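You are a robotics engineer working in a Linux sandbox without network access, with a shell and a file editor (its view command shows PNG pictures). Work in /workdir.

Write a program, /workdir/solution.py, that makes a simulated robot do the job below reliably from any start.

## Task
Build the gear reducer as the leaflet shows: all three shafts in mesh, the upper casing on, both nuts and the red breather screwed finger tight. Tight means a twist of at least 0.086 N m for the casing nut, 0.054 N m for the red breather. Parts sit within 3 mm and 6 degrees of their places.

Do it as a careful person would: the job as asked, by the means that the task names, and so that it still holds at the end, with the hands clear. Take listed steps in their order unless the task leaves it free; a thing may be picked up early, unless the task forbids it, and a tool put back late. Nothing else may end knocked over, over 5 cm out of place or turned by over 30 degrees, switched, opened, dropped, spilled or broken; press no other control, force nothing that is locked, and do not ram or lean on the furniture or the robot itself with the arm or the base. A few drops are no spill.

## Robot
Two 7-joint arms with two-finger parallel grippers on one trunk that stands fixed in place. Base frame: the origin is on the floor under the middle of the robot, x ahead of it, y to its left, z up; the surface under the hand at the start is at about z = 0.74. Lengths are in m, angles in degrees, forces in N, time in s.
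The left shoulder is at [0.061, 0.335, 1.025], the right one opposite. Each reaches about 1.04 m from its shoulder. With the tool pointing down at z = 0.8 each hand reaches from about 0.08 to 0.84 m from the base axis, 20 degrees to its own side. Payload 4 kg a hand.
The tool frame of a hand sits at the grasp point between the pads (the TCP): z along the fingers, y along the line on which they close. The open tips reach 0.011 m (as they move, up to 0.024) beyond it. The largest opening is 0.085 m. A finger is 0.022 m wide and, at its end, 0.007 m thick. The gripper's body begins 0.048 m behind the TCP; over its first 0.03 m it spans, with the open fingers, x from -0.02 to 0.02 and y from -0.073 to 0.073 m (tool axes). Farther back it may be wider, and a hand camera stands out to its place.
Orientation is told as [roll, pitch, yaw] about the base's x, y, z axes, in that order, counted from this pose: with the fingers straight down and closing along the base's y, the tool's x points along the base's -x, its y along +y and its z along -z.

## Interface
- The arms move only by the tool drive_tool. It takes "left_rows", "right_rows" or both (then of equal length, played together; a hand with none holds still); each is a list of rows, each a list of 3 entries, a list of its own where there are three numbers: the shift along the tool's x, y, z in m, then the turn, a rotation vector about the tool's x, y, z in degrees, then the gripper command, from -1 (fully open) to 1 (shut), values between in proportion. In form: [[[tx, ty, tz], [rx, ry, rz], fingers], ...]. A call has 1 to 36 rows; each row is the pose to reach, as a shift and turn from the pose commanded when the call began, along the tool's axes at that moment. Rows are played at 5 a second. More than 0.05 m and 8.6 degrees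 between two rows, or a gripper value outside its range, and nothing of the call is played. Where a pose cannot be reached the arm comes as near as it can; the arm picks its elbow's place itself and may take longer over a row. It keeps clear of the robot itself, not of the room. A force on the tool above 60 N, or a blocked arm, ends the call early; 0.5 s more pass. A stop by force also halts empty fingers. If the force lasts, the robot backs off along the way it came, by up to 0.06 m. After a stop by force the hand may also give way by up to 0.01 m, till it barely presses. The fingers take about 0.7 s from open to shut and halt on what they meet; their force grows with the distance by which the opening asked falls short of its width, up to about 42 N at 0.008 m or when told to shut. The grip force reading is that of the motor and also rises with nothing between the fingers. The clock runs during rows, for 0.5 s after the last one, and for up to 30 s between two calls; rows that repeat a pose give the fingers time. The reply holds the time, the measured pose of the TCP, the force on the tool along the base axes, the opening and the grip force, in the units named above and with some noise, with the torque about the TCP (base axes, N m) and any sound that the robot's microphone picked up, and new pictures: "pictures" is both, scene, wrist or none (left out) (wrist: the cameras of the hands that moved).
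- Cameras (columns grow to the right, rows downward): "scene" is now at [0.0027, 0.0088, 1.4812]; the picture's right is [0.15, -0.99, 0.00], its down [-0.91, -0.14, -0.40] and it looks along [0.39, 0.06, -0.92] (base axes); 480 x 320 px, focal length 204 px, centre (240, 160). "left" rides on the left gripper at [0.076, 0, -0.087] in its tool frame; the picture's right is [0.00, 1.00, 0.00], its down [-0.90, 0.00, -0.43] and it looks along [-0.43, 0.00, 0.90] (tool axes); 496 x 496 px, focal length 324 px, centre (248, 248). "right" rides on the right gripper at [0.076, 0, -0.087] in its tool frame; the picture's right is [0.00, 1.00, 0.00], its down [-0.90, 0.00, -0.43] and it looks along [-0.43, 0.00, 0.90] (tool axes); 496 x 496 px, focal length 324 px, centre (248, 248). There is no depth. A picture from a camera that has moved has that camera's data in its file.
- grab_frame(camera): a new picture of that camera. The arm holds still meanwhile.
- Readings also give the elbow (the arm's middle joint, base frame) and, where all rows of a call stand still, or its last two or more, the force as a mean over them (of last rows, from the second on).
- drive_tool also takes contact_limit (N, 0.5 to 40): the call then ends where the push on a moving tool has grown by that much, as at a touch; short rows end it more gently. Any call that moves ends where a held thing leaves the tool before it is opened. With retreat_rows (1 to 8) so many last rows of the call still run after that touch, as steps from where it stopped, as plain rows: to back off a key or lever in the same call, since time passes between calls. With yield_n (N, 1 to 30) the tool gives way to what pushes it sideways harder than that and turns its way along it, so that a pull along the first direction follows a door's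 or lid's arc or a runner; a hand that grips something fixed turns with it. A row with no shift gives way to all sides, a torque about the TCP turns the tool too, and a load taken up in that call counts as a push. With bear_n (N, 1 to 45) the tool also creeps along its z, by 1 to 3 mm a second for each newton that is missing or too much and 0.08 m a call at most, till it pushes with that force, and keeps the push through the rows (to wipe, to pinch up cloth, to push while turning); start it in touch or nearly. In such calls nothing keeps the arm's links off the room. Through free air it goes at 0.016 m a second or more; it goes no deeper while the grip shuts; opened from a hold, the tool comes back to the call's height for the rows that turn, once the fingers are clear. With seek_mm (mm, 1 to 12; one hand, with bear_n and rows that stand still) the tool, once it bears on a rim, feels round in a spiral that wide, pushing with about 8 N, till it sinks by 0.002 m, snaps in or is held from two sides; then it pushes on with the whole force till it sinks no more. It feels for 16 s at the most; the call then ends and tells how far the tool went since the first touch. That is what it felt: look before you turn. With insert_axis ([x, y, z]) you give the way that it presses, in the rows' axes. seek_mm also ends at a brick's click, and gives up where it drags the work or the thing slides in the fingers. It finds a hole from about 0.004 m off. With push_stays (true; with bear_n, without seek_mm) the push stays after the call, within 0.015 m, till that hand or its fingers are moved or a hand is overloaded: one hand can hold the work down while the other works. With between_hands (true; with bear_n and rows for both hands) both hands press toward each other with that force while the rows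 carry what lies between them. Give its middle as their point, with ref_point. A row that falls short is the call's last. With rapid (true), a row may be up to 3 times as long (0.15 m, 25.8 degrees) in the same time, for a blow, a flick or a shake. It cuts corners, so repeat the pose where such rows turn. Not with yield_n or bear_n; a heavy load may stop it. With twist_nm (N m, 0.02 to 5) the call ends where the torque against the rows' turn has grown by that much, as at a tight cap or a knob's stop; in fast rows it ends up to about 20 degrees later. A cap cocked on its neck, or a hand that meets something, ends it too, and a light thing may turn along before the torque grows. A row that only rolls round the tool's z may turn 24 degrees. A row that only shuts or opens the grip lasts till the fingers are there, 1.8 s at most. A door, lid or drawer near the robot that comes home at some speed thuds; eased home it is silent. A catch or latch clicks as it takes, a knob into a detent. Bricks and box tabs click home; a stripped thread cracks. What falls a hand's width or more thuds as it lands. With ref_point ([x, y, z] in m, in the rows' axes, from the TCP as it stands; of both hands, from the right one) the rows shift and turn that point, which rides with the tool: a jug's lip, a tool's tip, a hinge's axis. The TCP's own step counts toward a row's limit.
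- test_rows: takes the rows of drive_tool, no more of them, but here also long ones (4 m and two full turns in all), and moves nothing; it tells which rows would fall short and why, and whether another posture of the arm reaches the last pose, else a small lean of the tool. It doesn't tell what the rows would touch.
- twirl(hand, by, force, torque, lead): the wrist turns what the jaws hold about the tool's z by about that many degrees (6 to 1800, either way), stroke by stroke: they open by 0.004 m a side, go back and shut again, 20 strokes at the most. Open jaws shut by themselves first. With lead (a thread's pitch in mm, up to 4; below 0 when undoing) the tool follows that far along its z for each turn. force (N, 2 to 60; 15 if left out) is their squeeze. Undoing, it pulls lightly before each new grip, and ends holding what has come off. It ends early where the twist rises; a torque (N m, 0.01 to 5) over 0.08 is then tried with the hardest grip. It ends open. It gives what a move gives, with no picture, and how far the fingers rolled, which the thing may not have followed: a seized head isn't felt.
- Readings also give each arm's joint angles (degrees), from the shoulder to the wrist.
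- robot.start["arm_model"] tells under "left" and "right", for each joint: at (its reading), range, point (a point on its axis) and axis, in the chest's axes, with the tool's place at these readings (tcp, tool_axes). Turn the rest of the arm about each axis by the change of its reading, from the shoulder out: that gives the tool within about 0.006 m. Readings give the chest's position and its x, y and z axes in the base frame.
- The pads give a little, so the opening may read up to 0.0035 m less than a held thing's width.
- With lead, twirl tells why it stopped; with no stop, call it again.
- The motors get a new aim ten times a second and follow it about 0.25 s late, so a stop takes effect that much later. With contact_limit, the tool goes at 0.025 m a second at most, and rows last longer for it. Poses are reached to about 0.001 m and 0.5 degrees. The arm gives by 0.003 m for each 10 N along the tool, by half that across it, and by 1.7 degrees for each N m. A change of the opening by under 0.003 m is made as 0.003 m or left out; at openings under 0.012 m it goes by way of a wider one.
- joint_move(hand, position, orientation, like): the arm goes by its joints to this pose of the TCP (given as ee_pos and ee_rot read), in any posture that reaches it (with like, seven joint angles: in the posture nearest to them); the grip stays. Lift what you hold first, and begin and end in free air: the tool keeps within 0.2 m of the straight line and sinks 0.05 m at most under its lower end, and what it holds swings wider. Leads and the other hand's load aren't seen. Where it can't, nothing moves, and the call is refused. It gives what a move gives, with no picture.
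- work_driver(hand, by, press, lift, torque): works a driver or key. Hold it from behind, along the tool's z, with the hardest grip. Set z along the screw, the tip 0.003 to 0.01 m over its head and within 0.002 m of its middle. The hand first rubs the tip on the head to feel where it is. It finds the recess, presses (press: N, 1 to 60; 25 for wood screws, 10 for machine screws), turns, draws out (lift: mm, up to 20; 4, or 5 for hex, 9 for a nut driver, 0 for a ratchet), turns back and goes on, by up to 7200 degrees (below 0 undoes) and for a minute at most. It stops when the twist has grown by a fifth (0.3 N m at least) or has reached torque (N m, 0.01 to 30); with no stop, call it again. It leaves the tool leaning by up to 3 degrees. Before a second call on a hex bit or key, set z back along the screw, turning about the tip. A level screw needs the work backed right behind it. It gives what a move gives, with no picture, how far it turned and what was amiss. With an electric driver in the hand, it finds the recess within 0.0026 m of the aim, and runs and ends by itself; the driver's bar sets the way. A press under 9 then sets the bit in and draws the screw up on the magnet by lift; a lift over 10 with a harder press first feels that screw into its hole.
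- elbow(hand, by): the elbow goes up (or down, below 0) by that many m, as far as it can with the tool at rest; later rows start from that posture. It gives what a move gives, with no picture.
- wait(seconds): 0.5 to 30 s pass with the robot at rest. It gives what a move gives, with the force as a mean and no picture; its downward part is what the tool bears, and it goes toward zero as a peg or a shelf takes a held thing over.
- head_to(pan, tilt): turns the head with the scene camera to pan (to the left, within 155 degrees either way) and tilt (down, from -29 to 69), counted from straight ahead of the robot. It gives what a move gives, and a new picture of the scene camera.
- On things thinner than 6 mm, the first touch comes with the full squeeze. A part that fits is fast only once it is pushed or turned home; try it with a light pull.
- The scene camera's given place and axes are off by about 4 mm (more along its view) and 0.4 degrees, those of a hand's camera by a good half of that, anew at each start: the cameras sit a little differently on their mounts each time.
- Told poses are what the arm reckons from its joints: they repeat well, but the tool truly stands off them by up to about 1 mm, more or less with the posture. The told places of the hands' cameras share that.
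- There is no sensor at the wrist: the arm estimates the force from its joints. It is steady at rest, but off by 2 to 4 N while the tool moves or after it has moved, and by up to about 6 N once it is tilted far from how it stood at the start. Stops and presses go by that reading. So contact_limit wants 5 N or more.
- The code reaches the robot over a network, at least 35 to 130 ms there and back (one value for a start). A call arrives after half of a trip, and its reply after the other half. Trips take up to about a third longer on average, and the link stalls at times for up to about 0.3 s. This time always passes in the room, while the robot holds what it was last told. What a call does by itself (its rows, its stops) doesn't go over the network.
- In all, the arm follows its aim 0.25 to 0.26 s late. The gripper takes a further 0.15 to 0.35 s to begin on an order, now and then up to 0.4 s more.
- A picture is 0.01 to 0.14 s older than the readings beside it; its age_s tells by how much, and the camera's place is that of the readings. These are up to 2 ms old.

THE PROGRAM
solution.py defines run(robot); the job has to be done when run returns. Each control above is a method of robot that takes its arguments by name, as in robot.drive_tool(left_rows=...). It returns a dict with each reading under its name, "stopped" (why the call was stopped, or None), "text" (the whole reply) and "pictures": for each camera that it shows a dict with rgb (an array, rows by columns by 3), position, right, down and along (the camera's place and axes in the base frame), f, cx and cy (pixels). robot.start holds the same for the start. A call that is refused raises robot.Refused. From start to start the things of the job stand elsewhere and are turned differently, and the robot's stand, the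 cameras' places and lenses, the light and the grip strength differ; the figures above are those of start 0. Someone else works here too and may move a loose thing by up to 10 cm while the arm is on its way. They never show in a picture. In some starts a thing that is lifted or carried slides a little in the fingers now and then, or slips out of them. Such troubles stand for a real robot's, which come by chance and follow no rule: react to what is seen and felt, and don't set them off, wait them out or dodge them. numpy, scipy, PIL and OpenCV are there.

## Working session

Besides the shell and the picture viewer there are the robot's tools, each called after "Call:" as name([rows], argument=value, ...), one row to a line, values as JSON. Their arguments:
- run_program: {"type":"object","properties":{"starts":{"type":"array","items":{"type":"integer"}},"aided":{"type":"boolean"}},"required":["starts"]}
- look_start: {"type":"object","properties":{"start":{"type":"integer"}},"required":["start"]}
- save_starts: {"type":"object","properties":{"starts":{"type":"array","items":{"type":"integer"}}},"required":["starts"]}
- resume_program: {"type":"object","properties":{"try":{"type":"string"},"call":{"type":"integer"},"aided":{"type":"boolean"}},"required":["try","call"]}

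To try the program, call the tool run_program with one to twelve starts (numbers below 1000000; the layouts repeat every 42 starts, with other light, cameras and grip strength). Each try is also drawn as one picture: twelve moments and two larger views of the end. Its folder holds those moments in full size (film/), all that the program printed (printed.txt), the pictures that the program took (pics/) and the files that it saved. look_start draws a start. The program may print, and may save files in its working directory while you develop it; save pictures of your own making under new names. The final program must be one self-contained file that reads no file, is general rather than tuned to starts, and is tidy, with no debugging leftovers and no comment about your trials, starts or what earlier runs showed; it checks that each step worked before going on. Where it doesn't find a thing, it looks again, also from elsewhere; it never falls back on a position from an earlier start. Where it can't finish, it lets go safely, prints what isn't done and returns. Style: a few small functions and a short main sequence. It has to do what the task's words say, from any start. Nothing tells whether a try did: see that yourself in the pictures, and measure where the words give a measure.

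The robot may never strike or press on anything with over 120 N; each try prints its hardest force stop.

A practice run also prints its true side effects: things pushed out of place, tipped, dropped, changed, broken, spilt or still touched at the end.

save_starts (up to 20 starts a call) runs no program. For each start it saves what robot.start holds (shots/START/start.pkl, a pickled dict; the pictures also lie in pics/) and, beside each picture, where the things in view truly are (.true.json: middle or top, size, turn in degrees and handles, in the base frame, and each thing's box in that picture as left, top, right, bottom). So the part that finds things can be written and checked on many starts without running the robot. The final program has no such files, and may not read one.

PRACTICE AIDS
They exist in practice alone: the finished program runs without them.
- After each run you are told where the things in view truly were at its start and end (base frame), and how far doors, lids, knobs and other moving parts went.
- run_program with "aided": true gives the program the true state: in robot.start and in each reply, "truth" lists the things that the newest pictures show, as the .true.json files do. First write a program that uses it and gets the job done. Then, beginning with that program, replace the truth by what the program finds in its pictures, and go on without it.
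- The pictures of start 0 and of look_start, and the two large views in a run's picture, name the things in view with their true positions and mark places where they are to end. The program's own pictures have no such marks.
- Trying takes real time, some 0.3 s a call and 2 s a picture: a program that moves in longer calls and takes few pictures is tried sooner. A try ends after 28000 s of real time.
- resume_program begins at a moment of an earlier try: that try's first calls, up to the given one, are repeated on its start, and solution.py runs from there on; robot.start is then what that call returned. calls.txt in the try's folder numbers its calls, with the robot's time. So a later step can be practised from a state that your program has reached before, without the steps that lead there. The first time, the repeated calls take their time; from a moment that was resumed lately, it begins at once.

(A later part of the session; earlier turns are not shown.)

```bash
cd /workdir && sed -n 420,860p solution.py
```

```text
        masks = {colour: mask & (sum(masks.values()) == 1) for colour, mask in masks.items()}
        return np.mean([self.colours[colour][mask].mean() for colour, mask in masks.items() if mask.sum() > 30] or 0)


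def stiffness(slack, axes=np.eye(3)):
    """The pull that keeps a pose within this slack (three mm, three degrees) along these axes."""
    both = np.kron(np.eye(2), axes)
    return both @ np.diag((np.array(slack) * np.repeat((MM, DEG), 3)) ** -2.0) @ both.T


def refine(shape, T, views, slack=FREE, sigmas=(4, 3, 2, 1.5, 1, 1), others=(), axes=np.eye(3)):
    """The pose near T at which the shape's edges lie on those of the pictures, and how well in each (0 to 1)."""
    start, seen_at, pull = T, None, stiffness(slack, axes)
    for sigma in sigmas:
        if seen_at is None or np.any(np.array(gap(T, seen_at)) > (1.5 * MM, 2 * DEG)):
            seen_at, indices = T, [view.edges_of(shape, T, others) for view in views]
        H, b = pull.copy(), -pull @ difference(T, start)
        scores = np.zeros(len(views))
        for k, (view, index) in enumerate(zip(views, indices)):
            if len(index) > 10:
                points = place(T, shape.points[index])
                offset, weight, rate = view.match(points, shape.tangents[index] @ T[:3, :3].T, sigma)
                J = np.hstack([rate, np.cross(points - T[:3, 3], rate)])
                H += (J.T * weight) @ J / sigma ** 2
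                b += (J.T * weight) @ offset / sigma ** 2
                scores[k] = weight.mean()
        T = nudged(T, np.linalg.solve(H, b))
    return T, scores


def fit_mounts(groups, T):
    """From each camera's views of the lower casing: the score, the casing's pose, and each camera's true seat."""
    seats, T = np.zeros((len(groups), 6)), levelled(pose((*T[:2, 3], BENCH + SPLIT * MM), T[:3, :3]))
    for sigma in (6, 6, 5, 4, 4, 3, 3, 2, 2, 1.5, 1, 1, 1):
        H = block_diag(stiffness((100, 100, 0.001, 0.001, 0.001, 30)), *[stiffness((5, 5, 5, 1, 1, 1))] * len(seats))
        b, weights = np.zeros(len(H)), []
        for k, view in [(k, view) for k, views in enumerate(groups) for view in views]:
            view.mount = nudged(np.eye(4), seats[k])
            index = view.edges_of(LOWER, T)
            if len(index) < 30:
                continue
            points, R = place(T, LOWER.points[index]), view.T[:3, :3]
            offset, weight, rate = view.match(points, LOWER.tangents[index] @ T[:3, :3].T, sigma)
            J = np.zeros((len(index), len(H)))
            J[:, :6] = np.hstack([rate, np.cross(points - T[:3, 3], rate)])
            J[:, 6 * k + 6:6 * k + 12] = -np.hstack([rate @ R, np.cross(points - view.eye, rate) @ R])
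            H += (J.T * weight) @ J / sigma ** 2
            b += (J.T * weight) @ offset / sigma ** 2
            weights.extend(weight)
        step = np.linalg.solve(H, b).reshape(-1, 6)
        T, seats = nudged(T, step[0]), seats + step[1:]
    return np.mean(weights or 0), T, [nudged(np.eye(4), seat) for seat in seats]


# ---------------------------------------------------------------- finding things

SEEN, LIKE = 0.3, 0.2
REACH = np.array([(0.12, -0.7), (0.91, 0.7)])


@dataclass(eq=False)
class Part:
    """A thing on the bench.

    period: the turn after which it looks the same. rests: the ways in which it may lie.
    T: its pose as last seen, or None while it is missing. last: its pose before it went missing.
    anchor: the pose of a thing that is fixed in place, as measured from many sides.
    """
    name: str
    shape: Shape
    period: float = 0.0
    rests: tuple = ((0, 0),)
    T: np.ndarray = None
    last: np.ndarray = None
    anchor: np.ndarray = None
    handled: bool = False
    fitted: bool = False
    misses: list = field(default_factory=list)

    def trust(self, T):
        """Falls each time that a close look near this pose has not shown the part."""
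        return 0.6 ** sum(gap(T, U)[0] < 0.03 for U in self.misses)


def ranked(results):
    return sorted(results, key=lambda result: -result[0])


def over_bench(shape, T):
    return place(T, shape.points)[:, 2].min() - BENCH


def clearance(body, obstacles, floor=BENCH):
    """How far a (shape, pose) keeps from the obstacles and from the floor, up to 25 mm."""
    shape, T = body
    points = place(T, shape.points)
    least = points[:, 2].min() - floor
    for other, U in obstacles:
        least = min(least, other.distances(place(inv(U), points), 0.025).min(),
                    shape.distances(place(inv(T) @ U, other.points), 0.025).min())
    return least


def lying(shape, tilt, lift=0, roll=0):
    """The pose of a shape that lies so many mm over the bench, turned about its y and x by so many degrees."""
    R = rot(Y * tilt * DEG) @ rot(X * roll * DEG)
    return pose(Z * (BENCH + lift * MM - (shape.points @ R[2]).min()), R)


def two_planes(shown, could):
    return (np.dstack([shown * could, could]) * 255).astype(np.uint8)


def evidence(view, colour, known, zone):
    """A picture of two planes: where the colour shows, and where it could."""
    shown = view.colours[colour]
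    alike = view.covered(known, {colour, "print", "steel", "white" if colour == "steel" else colour})
    could = ~view.covered(view.blockers, grown=6) & (~view.covered(known) | ((shown > 0.5) & ~alike))
    return two_planes(shown, could & view.within(zone))


def level_grid(zone, cell):
    return np.dstack(np.meshgrid(*[np.arange(low, high, cell) for low, high in zone.T]))


def from_above(views, pictures, grid, z, doubt=0.05):
    """For each point of a level grid, the mean of the pictures that could show it."""
    corners = np.array([(0, 0), (100, 0), (0, 100), (100, 100)], np.float32)
    total = 0
    for view, picture in zip(views, pictures):
        pixels = view.centre + corners - 50
        cells = (view.on_plane(pixels, z)[:, :2] - grid[0, 0]) / (grid[1, 1] - grid[0, 0])
        warp = cv2.getPerspectiveTransform(pixels.astype(np.float32), cells.astype(np.float32))
        total += cv2.warpPerspective(picture, warp, grid.shape[1::-1]) / np.float32(255)
    return total[..., 0] / (total[..., 1] + doubt)


def bare_bench(views):
    """A level grid, and the mask of its points that are bare bench."""
    grid = level_grid(REACH, 0.01)
    pictures = [two_planes(1 - np.max(list(view.colours.values()), axis=0), ~view.covered(view.blockers, grown=6))
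                for view in views]
    bare = from_above(views, pictures, grid, BENCH) > 0.74
    labels = cv2.connectedComponents(bare.astype(np.uint8), connectivity=4)[1]
    return grid, labels == np.bincount(labels[labels > 0], minlength=1).argmax()


def stencils(shape, T, heights, cell):
    """For each colour and height a filter: plus within the shape, minus in a band round its outline."""
    steps = np.arange(-int(shape.radius / cell) - 4, int(shape.radius / cell) + 5) * cell
    points = np.stack(np.meshgrid(heights, steps, steps, indexing="ij")[::-1], axis=-1)
    depths = np.array([shape.depths(place(inv(T), row)) for row in points.reshape(-1, len(steps), 3)])
    inside = depths.min(2).reshape(points.shape[:3]) < cell / 4
    colours = np.array(shape.colours)[depths.argmin(2)].reshape(inside.shape)
    away = cv2.distanceTransform((~binary_fill_holes(inside.any(0))).astype(np.uint8), cv2.DIST_L2, 3)
    band = (away > 1) & (away < 4)
    shares = {colour: (inside & (colours == colour)) / inside.sum() for colour in set(shape.colours)}
    return {(colour, z): (plus - band / band.sum() * plus.sum()).astype(np.float32)
            for colour, layers in shares.items() for z, plus in zip(heights, layers) if plus.any()}


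def guesses(part, views, known, zone):
    """(promise, pose) for the ways of resting in a zone of the bench in which the part best fills its colours."""
    shape, found = part.shape, []
    cell = np.clip(shape.radius / 16, 1.5 * MM, 8 * MM)
    grid = level_grid(zone, cell)
    pictures = {colour: [evidence(view, colour, known, zone) for view in views] for colour in set(shape.colours)}
    for rest in [lying(shape, *rest) for rest in part.rests]:
        zs = place(rest, shape.points)[:, 2]
        heights = zs.min() + min(np.ptp(zs), 0.08) * np.array([0.1, 0.3, 0.5, 0.7, 0.9])
        layers = {(colour, z): from_above(views, pictures[colour], grid, z) ** 3
                  for colour in pictures for z in heights}
        on_end = part.period and abs(rest[2, 2]) >= 0.99
        turns = [0] if on_end else np.arange(0, 360, 10 if shape.radius > 0.1 else 15)
        for T in [turned(rest, Z * turn * DEG) for turn in turns]:
            fill = sum(cv2.filter2D(layers[key], -1, stencil, borderType=cv2.BORDER_CONSTANT)
                       for key, stencil in stencils(shape, T, heights, cell).items())
            peaks = (fill > 0.12) & (fill == cv2.dilate(fill, np.ones((9, 9))))
            found += [(value, shifted(T, (*spot, 0))) for value, spot in zip(fill[peaks], grid[peaks])]
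    places = []
    for fill, T in ranked(found)[:1000]:
        here = next((here for here in places if gap(T, here[0][1])[0] < shape.radius), None)
        if here is None:
            places.append([(fill, T)])
        elif all(gap(T, U)[1] > 25 * DEG if len(here) < 6 else abs(T - U)[2, 2] > 0.1 for _, U in here):
            here.append((fill, T))
    return [(fill ** 1.5, T) for here in places[:5] for fill, T in here if fill > 0.5 * places[0][0][0]]


def strange_edges(view, known):
    """For eight level directions, a picture of two planes: edges that run that way, and where none is expected."""
    expected = np.zeros(view.rgb.shape[:2], np.uint8)
    for shape, T in known:
        others = [thing for thing in known if thing[1] is not T]
        columns, rows = view.pixels(place(T, shape.points[view.edges_of(shape, T, others)])).round().astype(int).T
        expected[rows, columns] = 1
    could = ~view.covered(view.blockers, grown=6)
    strange = cv2.dilate(expected, np.ones((5, 5))) == 0
    gx, gy = [g / np.float32(32) for g in view.slopes]
    for turn in np.arange(8) * np.pi / 8:
        along = unit((rot(Z * turn) @ X @ view.T[:3, :2]).astype(np.float32))
        across = np.sum((gx * along[1] - gy * along[0]) ** 2, 2)
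        clear = across / (across + 36) * (across / (np.sum(gx ** 2 + gy ** 2, 2) + 1e-6)) ** 3
        yield two_planes(cv2.dilate(clear * (0.3 + 0.7 * strange), np.ones((5, 5))), could)


def tumbled_guesses(part, views, known, middle):
    """The poses, any way up, at which the part's edges best meet strange edges in the space round a point."""
    shape = part.shape
    cell, reach = np.clip(shape.radius / 22, 2 * MM, 5 * MM), np.array([0.06, 0.134]) + 1.6 * shape.radius
    grid, heights = level_grid(middle[:2] + np.outer(BOTH, reach), cell), np.arange(BENCH, BENCH + 0.14, cell)
    views = sorted(views, key=lambda view: norm(view.eye - middle))[:8]
    pictures = zip(*[strange_edges(view, known) for view in views])
    space = np.array([[from_above(views, planes, grid, z, 1) for z in heights] for planes in pictures])
    for k, z in enumerate(heights):
        points = np.insert(grid, 2, z, axis=2).reshape(-1, 3)
        for other, T in known:
            space[:, k, other.distances(place(inv(T), points), cell).reshape(grid.shape[:2]) < -cell / 2] = -0.5
    corner, found = np.r_[grid[0, 0], BENCH], []
    rolls = [0] if part.period else (0, 20, -20, 45, -45, 90, -90, 180)
    for tilt, roll in itertools.product(range(0, 181, 12) if part.period else (0, 12, -12, 24, -24), rolls):
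        R = rot(Y * tilt * DEG) @ rot(X * roll * DEG)
        index = shape.edges(R.T @ Z)
        index = index[abs(shape.tangents[index] @ R[2]) < 0.7]
        index = index[::len(index) // 60 + 1]
        for R in [rot(Z * turn * DEG) @ R for turn in range(0, 360, 10 if shape.radius > 0.02 else 20)]:
            points, tangents = shape.points[index] @ R.T, shape.tangents[index] @ R.T
            low = np.r_[points.min(0)[:2], (shape.points @ R[2]).min()]
            cells = ((points - low) / cell).round().astype(int)
            ways = (np.arctan2(tangents[:, 1], tangents[:, 0]) / (np.pi / 8)).round().astype(int) % 8
            nx, ny, nz = space.shape[:0:-1] - cells.max(0)
            if nz > 0:
                total = np.zeros((nz, ny, nx), np.float32)
                for way, (i, j, k) in zip(ways, cells):
                    total += space[way, k:k + nz, j:j + ny, i:i + nx]
                best = np.unravel_index(total.argmax(), total.shape)
                found.append((total[best] / len(index), pose(corner + np.multiply(best[::-1], cell) - low, R)))
    chosen = []
    for _, T in ranked(found):
        if len(chosen) < 20 and not any(gap(T, U)[0] < 3 * cell and gap(T, U)[1] < 25 * DEG for U in chosen):
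            chosen.append(T)
    return [(1, T) for T in chosen]


def lock_on(part, T, views, slack=FREE, **options):
    """refine, tried from several turns of the part about its axis."""
    spins = np.arange(0, part.period, 5 * DEG if part.period < 1 else 20 * DEG) if part.period else [0]
    tries = [refine(part.shape, T @ pose(R=rot(Z * spin)), views, slack, **options) for spin in spins]
    return max(tries, key=lambda result: result[1].mean())


def clearest(views, shape, T, known):
    """The three views, at most, that show the shape best."""
    points = place(T, shape.points[::max(1, len(shape.points) // 60)])
    shares = np.array([view.shows(points, known).mean() for view in views])
    order = np.argsort([norm(view.eye - T[:3, 3]) for view in views] / np.maximum(shares, 0.01) ** 2)
    return [views[k] for k in order[:3] if shares[k] > max(0.6 * shares.max(), 0.25)]


def likeness(shape, T, views, known):
    """How well the shape at this pose accounts for the edges and the colours that the views show (0 to 1)."""
    near = clearest(views, shape, T, known)
    solid = [(other, U) for other, U in known if not {shape, other} & {UPPER, REST, BLOCK}]
    if not near or clearance((shape, T), solid) < -3 * MM - 0.05 * shape.radius:
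        return 0
    total = sum(view.edge_support(shape, T, known) * view.colour_support(shape, T) ** 0.5 for view in near)
    return total / max(len(near), 1.6)


def best_of(part, guessed, views, known, slack=FREE):
    """Of these (promise, pose), fitted to the views, the pose that is the most like the part, after its score."""
    tries, results = [], [(0, 0, None)]
    for promise, T in guessed:
        near = clearest(views, part.shape, T, known)
        if near:
            T = refine(part.shape, T, near, slack, (8, 6, 4, 3, 2), known)[0]
            tries.append((promise * part.trust(T) * likeness(part.shape, T, views, known), promise, T, near))
    for _, promise, T, near in ranked(tries)[:4]:
        T = lock_on(part, T, near, slack, others=known)[0]
        score = likeness(part.shape, T, views, known)
        score *= (score > LIKE) * part.trust(T)
        results.append((promise * score, score, T))
    return ranked(results)[0][1:]


def find(part, views, known, around=()):
    """The pose of a part at rest on the bench, or anyhow near the poses given or where its colours show; or None."""
    tumbles, (grid, bare) = len(part.rests) > 1, bare_bench(views)
    guessed = guesses(part, views, known, np.percentile(grid[bare], (1, 99), axis=0))
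    results = [best_of(part, guessed, views, known, (20, 20, 6, 30, 30, 30) if tumbles else LEVEL)]
    hunch = [T for _, T in guessed[:1] if tumbles and results[0][1] is None]
    results += [best_of(part, tumbled_guesses(part, views, known, T[:3, 3]), views, known) for T in (*around, *hunch)]
    return ranked(results)[0][1]


def bare_spots(views):
    """Points of the bench with nothing near them."""
    grid, bare = bare_bench(views)
    roomy = cv2.blur(bare.astype(np.float32), (11, 11), borderType=cv2.BORDER_CONSTANT) > 0.9
    return np.insert(grid[::3, ::3][roomy[::3, ::3]], 2, BENCH, axis=1)


def find_leaflet(view):
    """The pose of the leaflet's stand whose outline holds the most white, or None."""
    worth = binary_fill_holes(view.colours["white"] > 0.4) - 0.4

    def value(x, y, yaw):
        T = pose((x, y, BENCH), rot(Z * yaw * DEG))
        return worth[view.covered([(LEAFLET, T)], grown=0)].sum(), T

    best, steps = (0.85, 0, -90), np.array([0.04, 0.08, 8])
    for reach in (6, 2, 2, 2):
        best = max((best + steps * k for k in itertools.product(range(-reach, reach + 1), repeat=3)),
                   key=lambda spot: value(*spot)[0])
        steps /= 2.5
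    total, T = value(*best)
    return T if total > 300 else None


# ---------------------------------------------------------------- the arms

OPEN = 0.085
POSTURE = np.radians([0, 45, 0, 85, 0, 80, 0])


class Failed(Exception):
    """A step did not work."""


def lean_and_yaw(R):
    lean = swing(-Z, R[:, 2])
    upright = rot(-lean) @ R @ DOWN
    return lean, np.arctan2(upright[1, 0], upright[0, 0])


def downward(yaw):
    return rot(Z * yaw) @ DOWN


def backed(T, by):
    """A tool pose drawn back along the fingers."""
    return shifted(T, -T[:3, 2] * by)


class Arm:
    """One arm: its last readings, its kinematics and its moves."""

    def __init__(self, robot, side):
        self.robot, self.side, self.sign = robot, side, 1 if side == "left" else -1
        self.read(robot.start)
        model, chest = robot.start["arm_model"][side], np.array(robot.start["chest position"])
        self.zero, self.limits = np.radians(model["at"]), np.radians(model["range"])
        self.axes, self.pivots = np.array([unit(a) for a in model["axis"]]), model["point"] + chest
        self.rest = pose(model["tcp"] + chest, self.T[:3, :3])
        self.lens = inv(self.T) @ camera_pose(robot.start["pictures"][side])
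        self.mount, self.opening, self.load = np.eye(4), OPEN, None

    def read(self, reply):
        angles = Rotation.from_euler("xyz", reply[self.side + "_ee_rot"], degrees=True)
        self.T = self.aim = pose(reply[self.side + "_ee_pos"], angles.as_matrix() @ DOWN)
        self.joints, self.width = np.radians(reply[self.side + "_joint angles"]), reply[self.side + "_width"]
        self.force, self.reply = np.array(reply[self.side + "_wrist_force"]), reply

    def forward(self, joints):
        """The tool's places, axes and Jacobians for rows of joint angles."""
        R, t = np.tile(np.eye(3), (len(joints), 1, 1)), np.zeros((len(joints), 3))
        axes, pivots = [], []
        for axis, pivot, angles in zip(self.axes, self.pivots, (joints - self.zero).T):
            axes.append(R @ axis)
            pivots.append(R @ pivot + t)
            R = R @ rot(np.outer(angles, axis))
            t = pivots[-1] - R @ pivot
        p, axes = R @ self.rest[:3, 3] + t, np.array(axes)
        J = np.concatenate([np.cross(axes, p - np.array(pivots)), 0.3 * axes], axis=2)
        return p, R @ self.rest[:3, :3], J.transpose(1, 2, 0)

    def solve(self, poses):
        """Joint angles for tool poses, and the angle left to the nearest limit (below 0: out of reach)."""
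        poses = np.array(poses)
        joints = np.tile(POSTURE, (len(poses), 1))
        for k in range(40):
            p, R, J = self.forward(joints)
            error = np.hstack([poses[:, :3, 3] - p, 0.3 * rotvec(poses[:, :3, :3] @ R.transpose(0, 2, 1))])
            ease = np.array([1, 1, 1, 1, 1, 1, 0.01]) * 0.02 * 0.8 ** k + 1e-5
            b = np.einsum("nij,ni->nj", J, error) + ease * (POSTURE - joints)
            step = np.linalg.solve(J.transpose(0, 2, 1) @ J + np.diag(ease + 3e-4), b[..., None])[..., 0]
            joints += step / np.maximum(1, abs(step).max(1, keepdims=True) / 0.4)
            joints[:, 3], joints[:, 6] = np.maximum(joints[:, 3], 0.1), wrap(joints[:, 6])
        spare = np.minimum(joints - self.limits[:, 0], self.limits[:, 1] - joints)
        spare[:, 3] = np.minimum(spare[:, 3], joints[:, 3] - 15 * DEG)
        return joints, np.minimum(spare.min(1), abs(joints[:, 5]) - 12 * DEG) - (norm(error, axis=1) > 2 * MM)

    def path(self, A, B, step=0.035, turn=8 * DEG):
        """Poses from A to B that keep off the shoulder and turn the way round that the last joint allows."""
        (lean, yaw), (lean_b, yaw_b) = lean_and_yaw(A[:3, :3]), lean_and_yaw(B[:3, :3])
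        spin, line = wrap(yaw_b - yaw), np.linspace(A[:3, 3], B[:3, 3], 50)
        if abs(spin) > 10 * DEG or gap(A, B)[0] > 0.1:
            first, last = self.solve([A, B])[0][:, 6]
            wanted = self.sign * ((self.joints[6] if norm((A - self.T)[:2]) < 0.05 else first) - last)
            spin, out = wanted + wrap(spin - wanted), line[:, :2] - self.pivots[0, :2]
            away = norm(out, axis=1)
            line[:, :2] += out * np.maximum(min(0.36, away[0], away[-1]) / away - 1, 0)[:, None]
        run = np.r_[0, np.cumsum(norm(np.diff(line, axis=0), axis=1))]
        count = int(max(run[-1] / step, (abs(spin) + norm(lean_b - lean)) / turn)) + 1
        return [pose([np.interp(k * run[-1], run, values) for values in line.T],
                     rot(lean + (lean_b - lean) * k) @ downward(yaw + spin * k))
                for k in np.arange(1, count + 1) / count]

    def route(self, targets, **speed):
        poses = [self.aim]
        for target in targets:
            poses += self.path(poses[-1], target, **speed)
        return poses

    def rows(self, poses):
        """The rows for these poses, with turns that run on beyond half a turn."""
        fingers, turn, rows = float(np.clip(1 - 2 * self.opening / OPEN, -1, 1)), np.zeros(3), []
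        for T in inv(self.aim) @ poses:
            short = rotvec(T[:3, :3]) / DEG
            turn = min((short + unit(short) * more for more in (0, -360, 360)), key=lambda one: norm(one - turn))
            rows.append([T[:3, 3].tolist(), turn.tolist(), fingers])
        return {self.side + "_rows": rows}

    def reaches(self, targets):
        """Asks the robot whether the arm would get through the targets."""
        poses = self.route(targets, step=0.12, turn=40 * DEG)
        rows = self.rows(poses[::-len(poses) // 36][::-1])
        try:
            return "every row is in reach" in self.robot.test_rows(**rows)["text"]
        except self.robot.Refused:
            return False

    def drive(self, poses, **options):
        """Plays the poses; says whether the last was reached."""
        while poses:
            count = len(list(itertools.takewhile(lambda T: gap(self.aim, T)[1] < 160 * DEG, poses[:36])))
            self.read(self.robot.drive_tool(**self.rows(poses[:count]), **options))
            last, poses = poses[count - 1], poses[count:]
            if self.reply["stopped"] or np.any(np.array(gap(self.T, last)) > (5 * MM, 3 * DEG)):
                return False
            if "bear_n" not in options:
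```

```bash
cd /workdir && sed -n 860,1300p solution.py
```

```text
            if "bear_n" not in options:
                self.aim = nudged(last, 0.25 * difference(self.T, last))
        return True

    def go(self, *targets, **speed):
        """Moves through the targets; where the arm falls short it raises its elbow and goes on."""
        poses = self.route(targets, **speed)
        for _ in range(3):
            if self.drive(poses[1:] + poses[-1:]):
                return
            if self.reply["stopped"]:
                break
            nearest = np.argmin([np.dot(gap(self.T, T), (1, 0.2)) for T in poses])
            self.raise_elbow()
            poses = [self.aim, *self.path(self.aim, poses[nearest], **speed), *poses[nearest + 1:]]
        raise Failed(f"the {self.side} arm: " + (self.reply["stopped"] or "it fell short").split(";")[0])

    def raise_elbow(self):
        """Brings the arm back to the posture that solve() reckons with, if it has strayed from it."""
        if abs(self.joints[2]) > 30 * DEG:
            self.read(self.robot.elbow(hand=self.side, by=0.2))

    def feel(self, target, limit=10, step=3 * MM):
        """Moves gently to the target, or to a touch that is felt twice; gives the distance that is left."""
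        left = gap(self.T, target)[0]
        for _ in range(4):
            arrived = self.drive(self.path(self.aim, target, step, 3 * DEG), contact_limit=limit)
            before, left = left, gap(self.T, target)[0]
            if arrived or left < 2.5 * MM or before - left < MM:
                break
        return left

    def fingers(self, opening):
        self.opening = opening
        self.drive([self.aim] * 3)

    def picture(self, known=()):
        self.drive([self.aim], pictures="wrist")
        hand = hand_shape(round(self.width / MM)), self.T
        return View(self.reply["pictures"][self.side], self.T @ self.lens, self.mount, [hand], known)

    def facing(self, point, R, distance):
        """The tool pose with these axes from which the camera has the point in the middle of its picture."""
        return pose(point - R @ (self.lens[:3, 3] + self.lens[:3, 2] * distance), R)


# ---------------------------------------------------------------- grips and ways

HOVER = 0.045
PLAY = 0.011
MARGIN = 0.012
ACROSS = 0.27
LEANS = (0, 15, -15, 30, -30, 45, -45)


@dataclass
class Grip:
    """The tool's pose, the part's width there, and how much less sure this grip is than others."""
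    T: np.ndarray
    width: float
    doubt: float = 0.0


@dataclass
class Load:
    """A part in a hand: its pose in the tool's axes, and the grip by which it was taken up."""
    part: Part
    held: np.ndarray
    grip: Grip


def pinches(point, across, width, depth, leans, doubt=0.0):
    """Grips that close along `across` with the tips `depth` beyond the point, leaning about that line."""
    axes = [rot(across * lean * DEG) @ frame(s * across, -Z) for lean in leans for s in BOTH]
    return [Grip(pose(point + R[:, 2] * (depth - tip_reach(width)), R), width, doubt) for R in axes]


def side_grips(T, z, *pinch):
    """Grips across a round or six-sided thing at that height along its axis; by its flats where it stands upright."""
    flats = [T[:3, :3] @ rot(Z * turn * DEG) @ X for turn in (0, 60, 120)]
    lines = flats if abs(T[2, 2]) > 0.95 else [np.cross(Z, T[:3, 2])]
    return [grip for line in lines for grip in pinches(place(T, Z * z), unit(line * (1, 1, 0)), *pinch)]


def end_grips(T, z, *pinch):
    """Grips along the axis of a thing that lies on its side, with their middle at that height along it."""
    return pinches(place(T, Z * z), T[:3, 2], *pinch) if abs(T[2, 2]) < 0.85 else []


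def spun(goal, held, spins):
    """Tool poses that bring a held part to the goal, turned about its own axis by these angles (degrees)."""
    return [goal @ pose(R=rot(Z * spin * DEG)) @ inv(held) for spin in spins]


def most_upright(goal, held):
    """As spun, for the one turn that leaves the tool the most upright."""
    down, fingers = goal[:3, :3].T @ -Z, held[:3, :3].T @ Z
    return spun(goal, held, [(np.arctan2(down[1], down[0]) - np.arctan2(fingers[1], fingers[0])) / DEG])


def lean_of(T):
    return np.arccos(np.clip(-T[2, 2], -1, 1))


def hand_at(T, width):
    return hand_shape(round(width / MM), True), T


def raised(T, height):
    return shifted(T, Z * max(height - T[2, 3], 0))


def has_room(T, width, things, margin=1.5 * MM):
    """Whether the hand, opened for a thing of that width, can go in to this pose and out again."""
    return all(clearance(hand_at(backed(T, by), width + PLAY), things, BENCH + 0.5 * MM - margin) > margin
               for by in (0, HOVER / 2, HOVER))


def possible_grips(job, part, grips):
    """The surest grips that there is room for, of these and of others a little askew to them."""
    def askew(grip, turn, side):
        T = turned(grip.T, Z * turn * DEG, part.T[:3, 3])
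        doubt = grip.doubt + (abs(turn) / 30 + abs(side) / 10 + 0.8 if turn or side else 0)
        return Grip(shifted(T, T[:3, 0] * side * MM), grip.width, doubt)

    turns = (0, 15, -15, 30, -30) if part.shape.radius < 0.04 else (0,)
    grips = [askew(*choice) for choice in itertools.product(grips, turns, (0, 4, -4, 7, -7))]
    grips.sort(key=lambda grip: lean_of(grip.T) + grip.doubt)
    things = job.obstacles(part)
    free = (grip for grip in grips if has_room(grip.T, grip.width, things + [(part.shape, part.T)]))
    return [Grip(grip.T, grip.width, grip.doubt + 1.5 * (not has_room(grip.T, grip.width, things, 4 * MM)))
            for grip in itertools.islice(free, 70)]


def plans(job, part, T, grips, goals):
    """Each (arm, grip, tool pose at the goal) that takes a part from T to goals(pose in the hand), easiest first."""
    obstacles, takes = job.obstacles(part), {}
    repeats = {id(grip): sum(np.dot(gap(grip.T, U), (1, 0.03)) < 0.006 for U in job.tried) for grip in grips}
    pairs = [(grip, target) for grip in grips if lean_of(grip.T) < 62 * DEG and repeats[id(grip)] < 2
             for target in goals(inv(grip.T) @ T) if lean_of(target) < 62 * DEG]

    def effort(arm, grip, target, room):
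        return (lean_of(grip.T) + lean_of(target) + 2 * max(20 * DEG - room, 0) - 0.05 * room + grip.doubt
                + 0.2 * gap(grip.T, target)[0] - 0.3 * arm.sign * T[1, 3] + 0.5 * repeats[id(grip)])

    poses = [V for grip, target in pairs for U in (grip.T, target) for V in (U, raised(backed(U, HOVER), 0.9))]
    options = [(arm, *pair, room) for arm in job.arms if pairs
               for pair, room in zip(pairs, arm.solve(poses)[1].reshape(-1, 4).min(1))
               if room > 2 * DEG and min(arm.sign * T[1, 3], arm.sign * pair[1][1, 3]) > -ACROSS]
    for arm, grip, target, _ in sorted(options, key=lambda option: effort(*option)):
        if id(grip) not in takes:
            takes[id(grip)] = has_room(grip.T, grip.width, obstacles + [(part.shape, T)])
        if takes[id(grip)] and has_room(target, grip.width, obstacles):
            yield arm, grip, target


def best_plan(job, part, grips, goals):
    """The easiest plan for the part where it lies that never straightens the wrist and is in reach; or None."""
    asked = []
    for arm, grip, target in itertools.islice(plans(job, part, part.T, grips, goals), 120):
        over = raised(grip.T, 0.85), raised(target, 0.85)
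        if asked.count(arm) < 25 and arm.solve(arm.path(*over, 0.05, 15 * DEG))[1].min() > 0:
            asked.append(arm)
            take_turn(job, arm)
            if arm.reaches([*way_over(job, arm, backed(grip.T, HOVER)), grip.T, *over, target]):
                return arm, grip, target
    return None


def free_heights(job, arm, poses, floor):
    """For each tool pose the least height at which the hand and its load keep clear of things and of the floor."""
    obstacles = job.obstacles(arm.load and arm.load.part)
    bodies = [hand_at(np.eye(4), max(arm.opening, arm.width))]
    bodies += [(arm.load.part.shape, arm.load.held)] if arm.load else []

    def least(T):
        lowest = min(place(T @ U, shape.points)[:, 2].min() for shape, U in bodies)
        for rise in np.arange(floor + MARGIN + MM - lowest, 1.1 - T[2, 3], 0.01):
            if all(clearance((shape, shifted(T, Z * rise) @ U), obstacles) > MARGIN for shape, U in bodies):
                return T[2, 3] + rise
        return np.inf

    return np.array([least(T) for T in poses])


def way_over(job, arm, target):
    """The poses that take the empty hand up, over and down to the target."""
    floor = BENCH + 0.065 * (norm((target - arm.T)[:2, 3]) > 0.04)
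    height = free_heights(job, arm, [arm.T, *arm.path(arm.T, target, 0.02, 12 * DEG)], floor).max()
    if height == np.inf:
        raise Failed(f"the {arm.side} hand has no free way")
    return raised(arm.T, height), raised(target, height), target


def slip_risks(job, load, grid):
    """How bad a slip would be at each point of a grid: a long fall is, the more so near an open edge of the bench."""
    points = np.vstack([place(T, shape.points) for shape, T in job.obstacles(load.part)])
    tops = np.zeros(grid.shape[:2])
    np.maximum.at(tops.reshape(-1), cKDTree(grid.reshape(-1, 2)).query(points[:, :2])[1], points[:, 2] - BENCH)
    size = 2 * round(max(load.part.shape.radius, 0.04) / 0.01) + 1
    falls = cv2.dilate(tops, cv2.getStructuringElement(cv2.MORPH_ELLIPSE, (size, size)))
    (x, y), low, high = grid.transpose(2, 0, 1), job.spots.min(0) - 0.04, job.spots.max(0) + 0.04
    sheltered = np.maximum.accumulate(tops, axis=1) > 0.03
    inland = np.minimum.reduce([x - low[0] + sheltered, y - low[1], high[1] - y])
    rolls_off = (1 + 50 * falls) * np.exp(-inland / (0.04 + 3 * falls))
    return (0.015 + 3 * falls + 2 * cv2.blur(falls, (5, 5)) + rolls_off).ravel()


def cheapest_line(points, costs, ends, halt):
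    """Indices of the cheapest line between two points of a grid, with a halt worth that length somewhere on it."""
    steps = cKDTree(points).sparse_distance_matrix(cKDTree(points), 0.023, output_type="coo_matrix")
    steps.data *= (costs[steps.row] + costs[steps.col]) / 2
    totals, (back, onward) = dijkstra(steps, indices=ends, return_predecessors=True)
    line = [np.argmin(totals.sum(0) + halt * costs)]
    while line[0] != ends[0]:
        line.insert(0, back[line[0]])
    while line[-1] != ends[1]:
        line.append(onward[line[-1]])
    return line


def safest_line(job, arm, target, near, far):
    """Poses to the target along the line of least risk, so near to and far from the shoulder; turns where it's safe."""
    grid, turns = level_grid(REACH, 0.01), [arm.T, *arm.path(arm.T, target, 1, DEG)]
    points = grid.reshape(-1, 2)
    ends = [norm(points - T[:2, 3], axis=1).argmin() for T in (arm.T, target)]
    out = norm(points - arm.pivots[0, :2], axis=1)
    risks = slip_risks(job, arm.load, grid) + 9 * ((out < min(near, *out[ends])) | (out > max(far, *out[ends])))
    line = cheapest_line(points, risks, ends, len(turns) * 0.003)
    spots = np.vstack([arm.T[:2, 3], uniform_filter1d(points[line], 3, axis=0)[1:-1], target[:2, 3]])
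    turn = risks[line[1:]] ** -3 / np.sum(risks[line[1:]] ** -3) * (len(turns) - 1)
    rows = np.r_[0, np.cumsum(np.maximum(norm(np.diff(spots, axis=0), axis=1) / 0.02, turn / 7))]
    evenly = np.linspace(0, rows[-1], int(rows[-1]) + 2)
    values = [np.interp(evenly, rows, values) for values in (*spots.T, np.r_[0, np.cumsum(turn)])]
    return [pose((x, y, target[2, 3]), turns[round(k)][:3, :3]) for x, y, k in zip(*values)]


def carry(job, arm, target):
    """Takes the load to the target low over the bench, along the safest line if the arm can follow that."""
    bands = ((0.31, 0.72), (0.37, 0.72), (0.37, 0.62)) if norm((target - arm.T)[:2, 3]) > 0.04 else ()
    lines = [safest_line(job, arm, target, *band) for band in bands]
    ways = []
    for line in lines + [[arm.T, *arm.path(arm.T, target, 0.02)]]:
        heights = maximum_filter1d(free_heights(job, arm, line, BENCH), 3)
        if heights.max() < np.inf:
            way = [pose((*T[:2, 3], z), T[:3, :3]) for T, z in zip(line, heights)]
            ways.append([*way[:-1], raised(target, heights[-1]), target])
    if not ways:
        raise Failed(f"there is no free way for the {arm.load.part.name}")
    arm.go(*next(filter(arm.reaches, ways), ways[-1]), step=0.021, turn=8.1 * DEG)


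def park(job, arm):
    """Takes the hand out of the way, to its own side."""
    home = pose((0.35, 0.62 * arm.sign, 0.98), downward(arm.sign * 90 * DEG))
    if gap(arm.T, home)[0] > 0.02:
        try:
            arm.go(*way_over(job, arm, home))
        except Failed:
            if arm.joints[3] < 15 * DEG:
                arm.go(shifted(arm.T, unit(arm.pivots[0] - arm.T[:3, 3]) * 0.1 + Z * 0.05))
            if arm.T[2, 3] < 0.93:
                raise
    usual = arm.solve([home])[0][0]
    if gap(arm.T, home)[0] > 0.02 or abs(arm.joints - usual).max() > 60 * DEG:
        arm.read(job.robot.joint_move(hand=arm.side, position=home[:3, 3].tolist(),
                                      orientation=[0, 0, 90 * arm.sign], like=(usual / DEG).tolist()))


def take_turn(job, arm):
    """Parks the other arm, and this one too if its shoulder has twisted far or its wrist has flipped over."""
    for other in job.arms:
        if other is not arm or abs(arm.joints[2]) > 80 * DEG or arm.joints[5] < 0:
            park(job, other)


def look(job, arm, point, distance, yaw, pitch):
    """A view of a point with the hand at this yaw and pitch (degrees) or as near as it gets, in a list; or none."""
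    across = np.cross(unit((point - arm.pivots[0]) * (1, 1, 0)), Z)
    changes = itertools.product((0, 8, -8, 16, -16, 24, 32, 40), (0, 45, -45, 90, -90, 135, -135), (0, 0.02, 0.08))
    stands = [arm.facing(point, rot(across * lean * DEG) @ downward((yaw + turn) * DEG) @ rot(Y * pitch * DEG),
                         distance + more)
              for lean, turn, more in sorted(changes, key=lambda change: np.abs(change) @ (1, 0.33, 250))]
    stands = (stand for stand, room in zip(stands, arm.solve(stands)[1])
              if room > 10 * DEG and clearance(hand_at(stand, OPEN), job.obstacles(), BENCH + 0.06) > 0.02)
    for stand in itertools.islice(stands, 12):
        take_turn(job, arm)
        arm.opening = OPEN
        way = way_over(job, arm, stand)
        if arm.reaches(way):
            arm.go(*way)
            return [arm.picture(job.obstacles())]
    return []


# ---------------------------------------------------------------- knowing the bench

TRIES = 16
FINE = (7, 5, 4, 3, 2, 1.5, 1, 1)


class Job:
    """The robot and what is known of the bench."""

    def __init__(self, robot):
        self.robot, self.arms = robot, [Arm(robot, side) for side in ("left", "right")]
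        self.leaflet, self.lower = Part("leaflet", LEAFLET), Part("lower casing", LOWER)
        self.rest, self.block = Part("shaft rest", REST), Part("plug block", BLOCK)
        self.upper = Part("upper casing", UPPER, rests=[(0, 0, roll) for roll in (0, 105, -105, 165, -165)])
        self.output = Part("output shaft", OUTPUT, 15 * DEG, ((65, 0), (90, 0), (100, 3), (149, 0), (180, 0)))
        self.counter = Part("countershaft", COUNTER, 30 * DEG, ((90, 0), (57, 0), (149, 0), (180, 0), (0, 0)))
        self.pinion = Part("pinion shaft", PINION, 30 * DEG, ((78, 0), (90, 0), (90, 25), (180, 0)))
        self.breather = Part("red breather", BREATHER, 60 * DEG, ((86, 0), (47, 0), (134, 0), (180, 0), (0, 4.5)))
        self.nuts = [Part("casing nut", NUT, 60 * DEG, ((0, 0), (90, 0))) for _ in STUDS]
        self.loose = [self.upper, self.rest, self.block, self.output, self.pinion, self.counter, self.breather,
                      *self.nuts]
        self.spots, self.tried, self.surveys = [], [], 0

    def obstacles(self, but=None):
        parts = [self.leaflet, self.lower, *self.loose]
        return [(part.shape, part.T) for part in parts if part is not but and part.T is not None]


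def survey(job):
    """Each hand's views of its half of the bench, from other places each time."""
    shift, yaw, distance = ((0, 90, 0.34), (0.04, 45, 0.3), (-0.04, 135, 0.32))[job.surveys % 3]
    job.surveys += 1
    spots = [(x, y) for k, y in enumerate((0.08, 0.29, 0.5)) for x in (0.32, 0.5, 0.68)[::(-1) ** k]]
    return {arm: [view for x, y in spots for view in
                  look(job, arm, np.array([x + shift, (y - shift) * arm.sign, BENCH]), distance, yaw * arm.sign, 25)]
            for arm in job.arms}


def calibrate(job, views):
    """Finds how the cameras truly sit on the hands, by looking at the lower casing from several sides."""
    middle = job.lower.T[:3, 3] - Z * 0.012
    groups = {arm: views[arm] + [view for yaw in (0, 90, 180) for pitch in (15, -15)
                                 for view in look(job, arm, middle, 0.22, yaw * arm.sign, pitch)]
              for arm in job.arms[::-1]}
    fits = [fit_mounts(list(groups.values()), turned(job.lower.T, Z * turn)) for turn in (0, np.pi)]
    score, T, mounts = max(fits, key=lambda fit: fit[0])
    if score < SEEN:
        raise Failed("the lower casing was not made out")
    job.lower.T = job.lower.anchor = T
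    for arm, mount in zip(groups, mounts):
        for holder in (arm, *views[arm]):
            holder.mount = mount


def take_stock(job, views):
    """Keeps the loose things that are still seen where they were, and searches for the others."""
    for part in job.loose:
        if part.T is not None and not part.fitted:
            score, T = best_of(part, [(1, part.T)], views, job.obstacles(part))
            part.T, part.last = T if score > 1.2 * LIKE else None, part.T
    for part in job.loose:
        if part.T is None:
            part.T = find(part, views, job.obstacles(), (job.lower.T, part.last) if part.handled else ())
    job.spots = bare_spots(views)


def look_around(job):
    """Surveys the bench, a second time if something is missing."""
    views = []
    for _ in range(2):
        views += sum(survey(job).values(), [])
        take_stock(job, views)
        if all(part.T is not None for part in job.loose):
            break


def get_bearings(job, lower):
    """Finds the leaflet's stand and the lower casing, calibrates the hands' cameras and finds the loose things."""
    for arm in job.arms:
        park(job, arm)
    for pan, tilt in ((0, 50), (10, 40), (-10, 60)):
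        picture = job.robot.head_to(pan=pan, tilt=tilt)["pictures"]["scene"]
        scene = View(picture, camera_pose(picture))
        job.leaflet.T = find_leaflet(scene)
        if job.leaflet.T is not None:
            break
    views = survey(job)
    both = sum(views.values(), [])
    lower.T = find(lower, both, job.obstacles(lower))
    if lower.T is None:
        raise Failed("the lower casing was not found")
    calibrate(job, views)
    if job.leaflet.T is not None:
        in_front = shifted(job.leaflet.T, -X * 0.012)
        job.leaflet.T = refine(LEAFLET, in_front, both, (20, 20, 0.1, 0.05, 0.05, 5), (12, 10, 8, 6, 4, 3, 2))[0]
    take_stock(job, both)
    if any(part.T is None for part in job.loose):
        look_around(job)
    lower.fitted = True


def at_rest(part):
    """The part's pose in the nearest of the ways in which it can lie, and the slack that keeps it so."""
    x, y, z = part.T[:3, 2]
    tilt, lift = min(part.rests, key=lambda rest: abs(rest[0] * DEG - np.arctan2(np.hypot(x, y), z)))
    T = pose(part.T[:3, 3], rot(Z * np.arctan2(y, x)) @ rot(Y * tilt * DEG)) if tilt % 180 else levelled(part.T)
    above = over_bench(part.shape, T) - lift * MM
    return (shifted(T, -Z * above), (20, 20, 0.05, 0.05, 0.05, 30)) if above < 4 * MM else (T, LEVEL)


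def settle(job, part, views):
    """Takes the part's pose from close views, each of which has to show it. A small part is likely to lie at rest."""
    def fit(weight, T, slack):
        T, scores = lock_on(part, T, views, slack, sigmas=FINE, others=job.obstacles(part))
        return weight * scores.mean(), T, scores

    if part.shape is NUT and part.T[2, 2] < 0:
        part.T = part.T @ pose(R=rot(X * np.pi))
    fits = [fit(1.3, *at_rest(part))] if part.shape.radius < 0.04 else []
    if not fits or abs(part.T[2, 2]) < 0.97:
        fits.append(fit(1, part.T, FREE))
    _, T, scores = ranked(fits)[0]
    if scores.min() < 0.8 * SEEN or scores.mean() < SEEN:
        part.misses.append(part.T)
        raise Failed(f"the {part.name} is not where it was")
    part.T = shifted(T, -Z * min(over_bench(part.shape, T), 0))


def reconsider(job, part, views):
    """Lets close views decide between the pose that the part is thought to have and others near it."""
    known, zone = job.obstacles(part), part.T[:2, 3] + np.outer(BOTH, (1, 1)) * (0.1 + part.shape.radius)
    others = [(1, T) for _, T in guesses(part, views, known, zone) if gap(T, part.T)[0] < 0.1]
    T = best_of(part, [(1.1, part.T), *others], views, known)[1]
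    part.T = part.T if T is None else T


def inspect(job, part, arm=None, doubtful=False):
    """Two close looks at a part, with this arm or the nearer one, else with the other; gives the views."""
    if part.T is None:
        raise Failed(f"the {part.name} was not found")
    views = []
    for arm in sorted(job.arms, key=lambda other: (other is not arm, -other.sign * part.T[1, 3])):
        if len(views) < 2:
            views += [view for pitch in (35, 5) for view in look(job, arm, part.T[:3, 3], 0.2, 90 * arm.sign, pitch)]
    if not views:
        part.misses.append(part.T)
```

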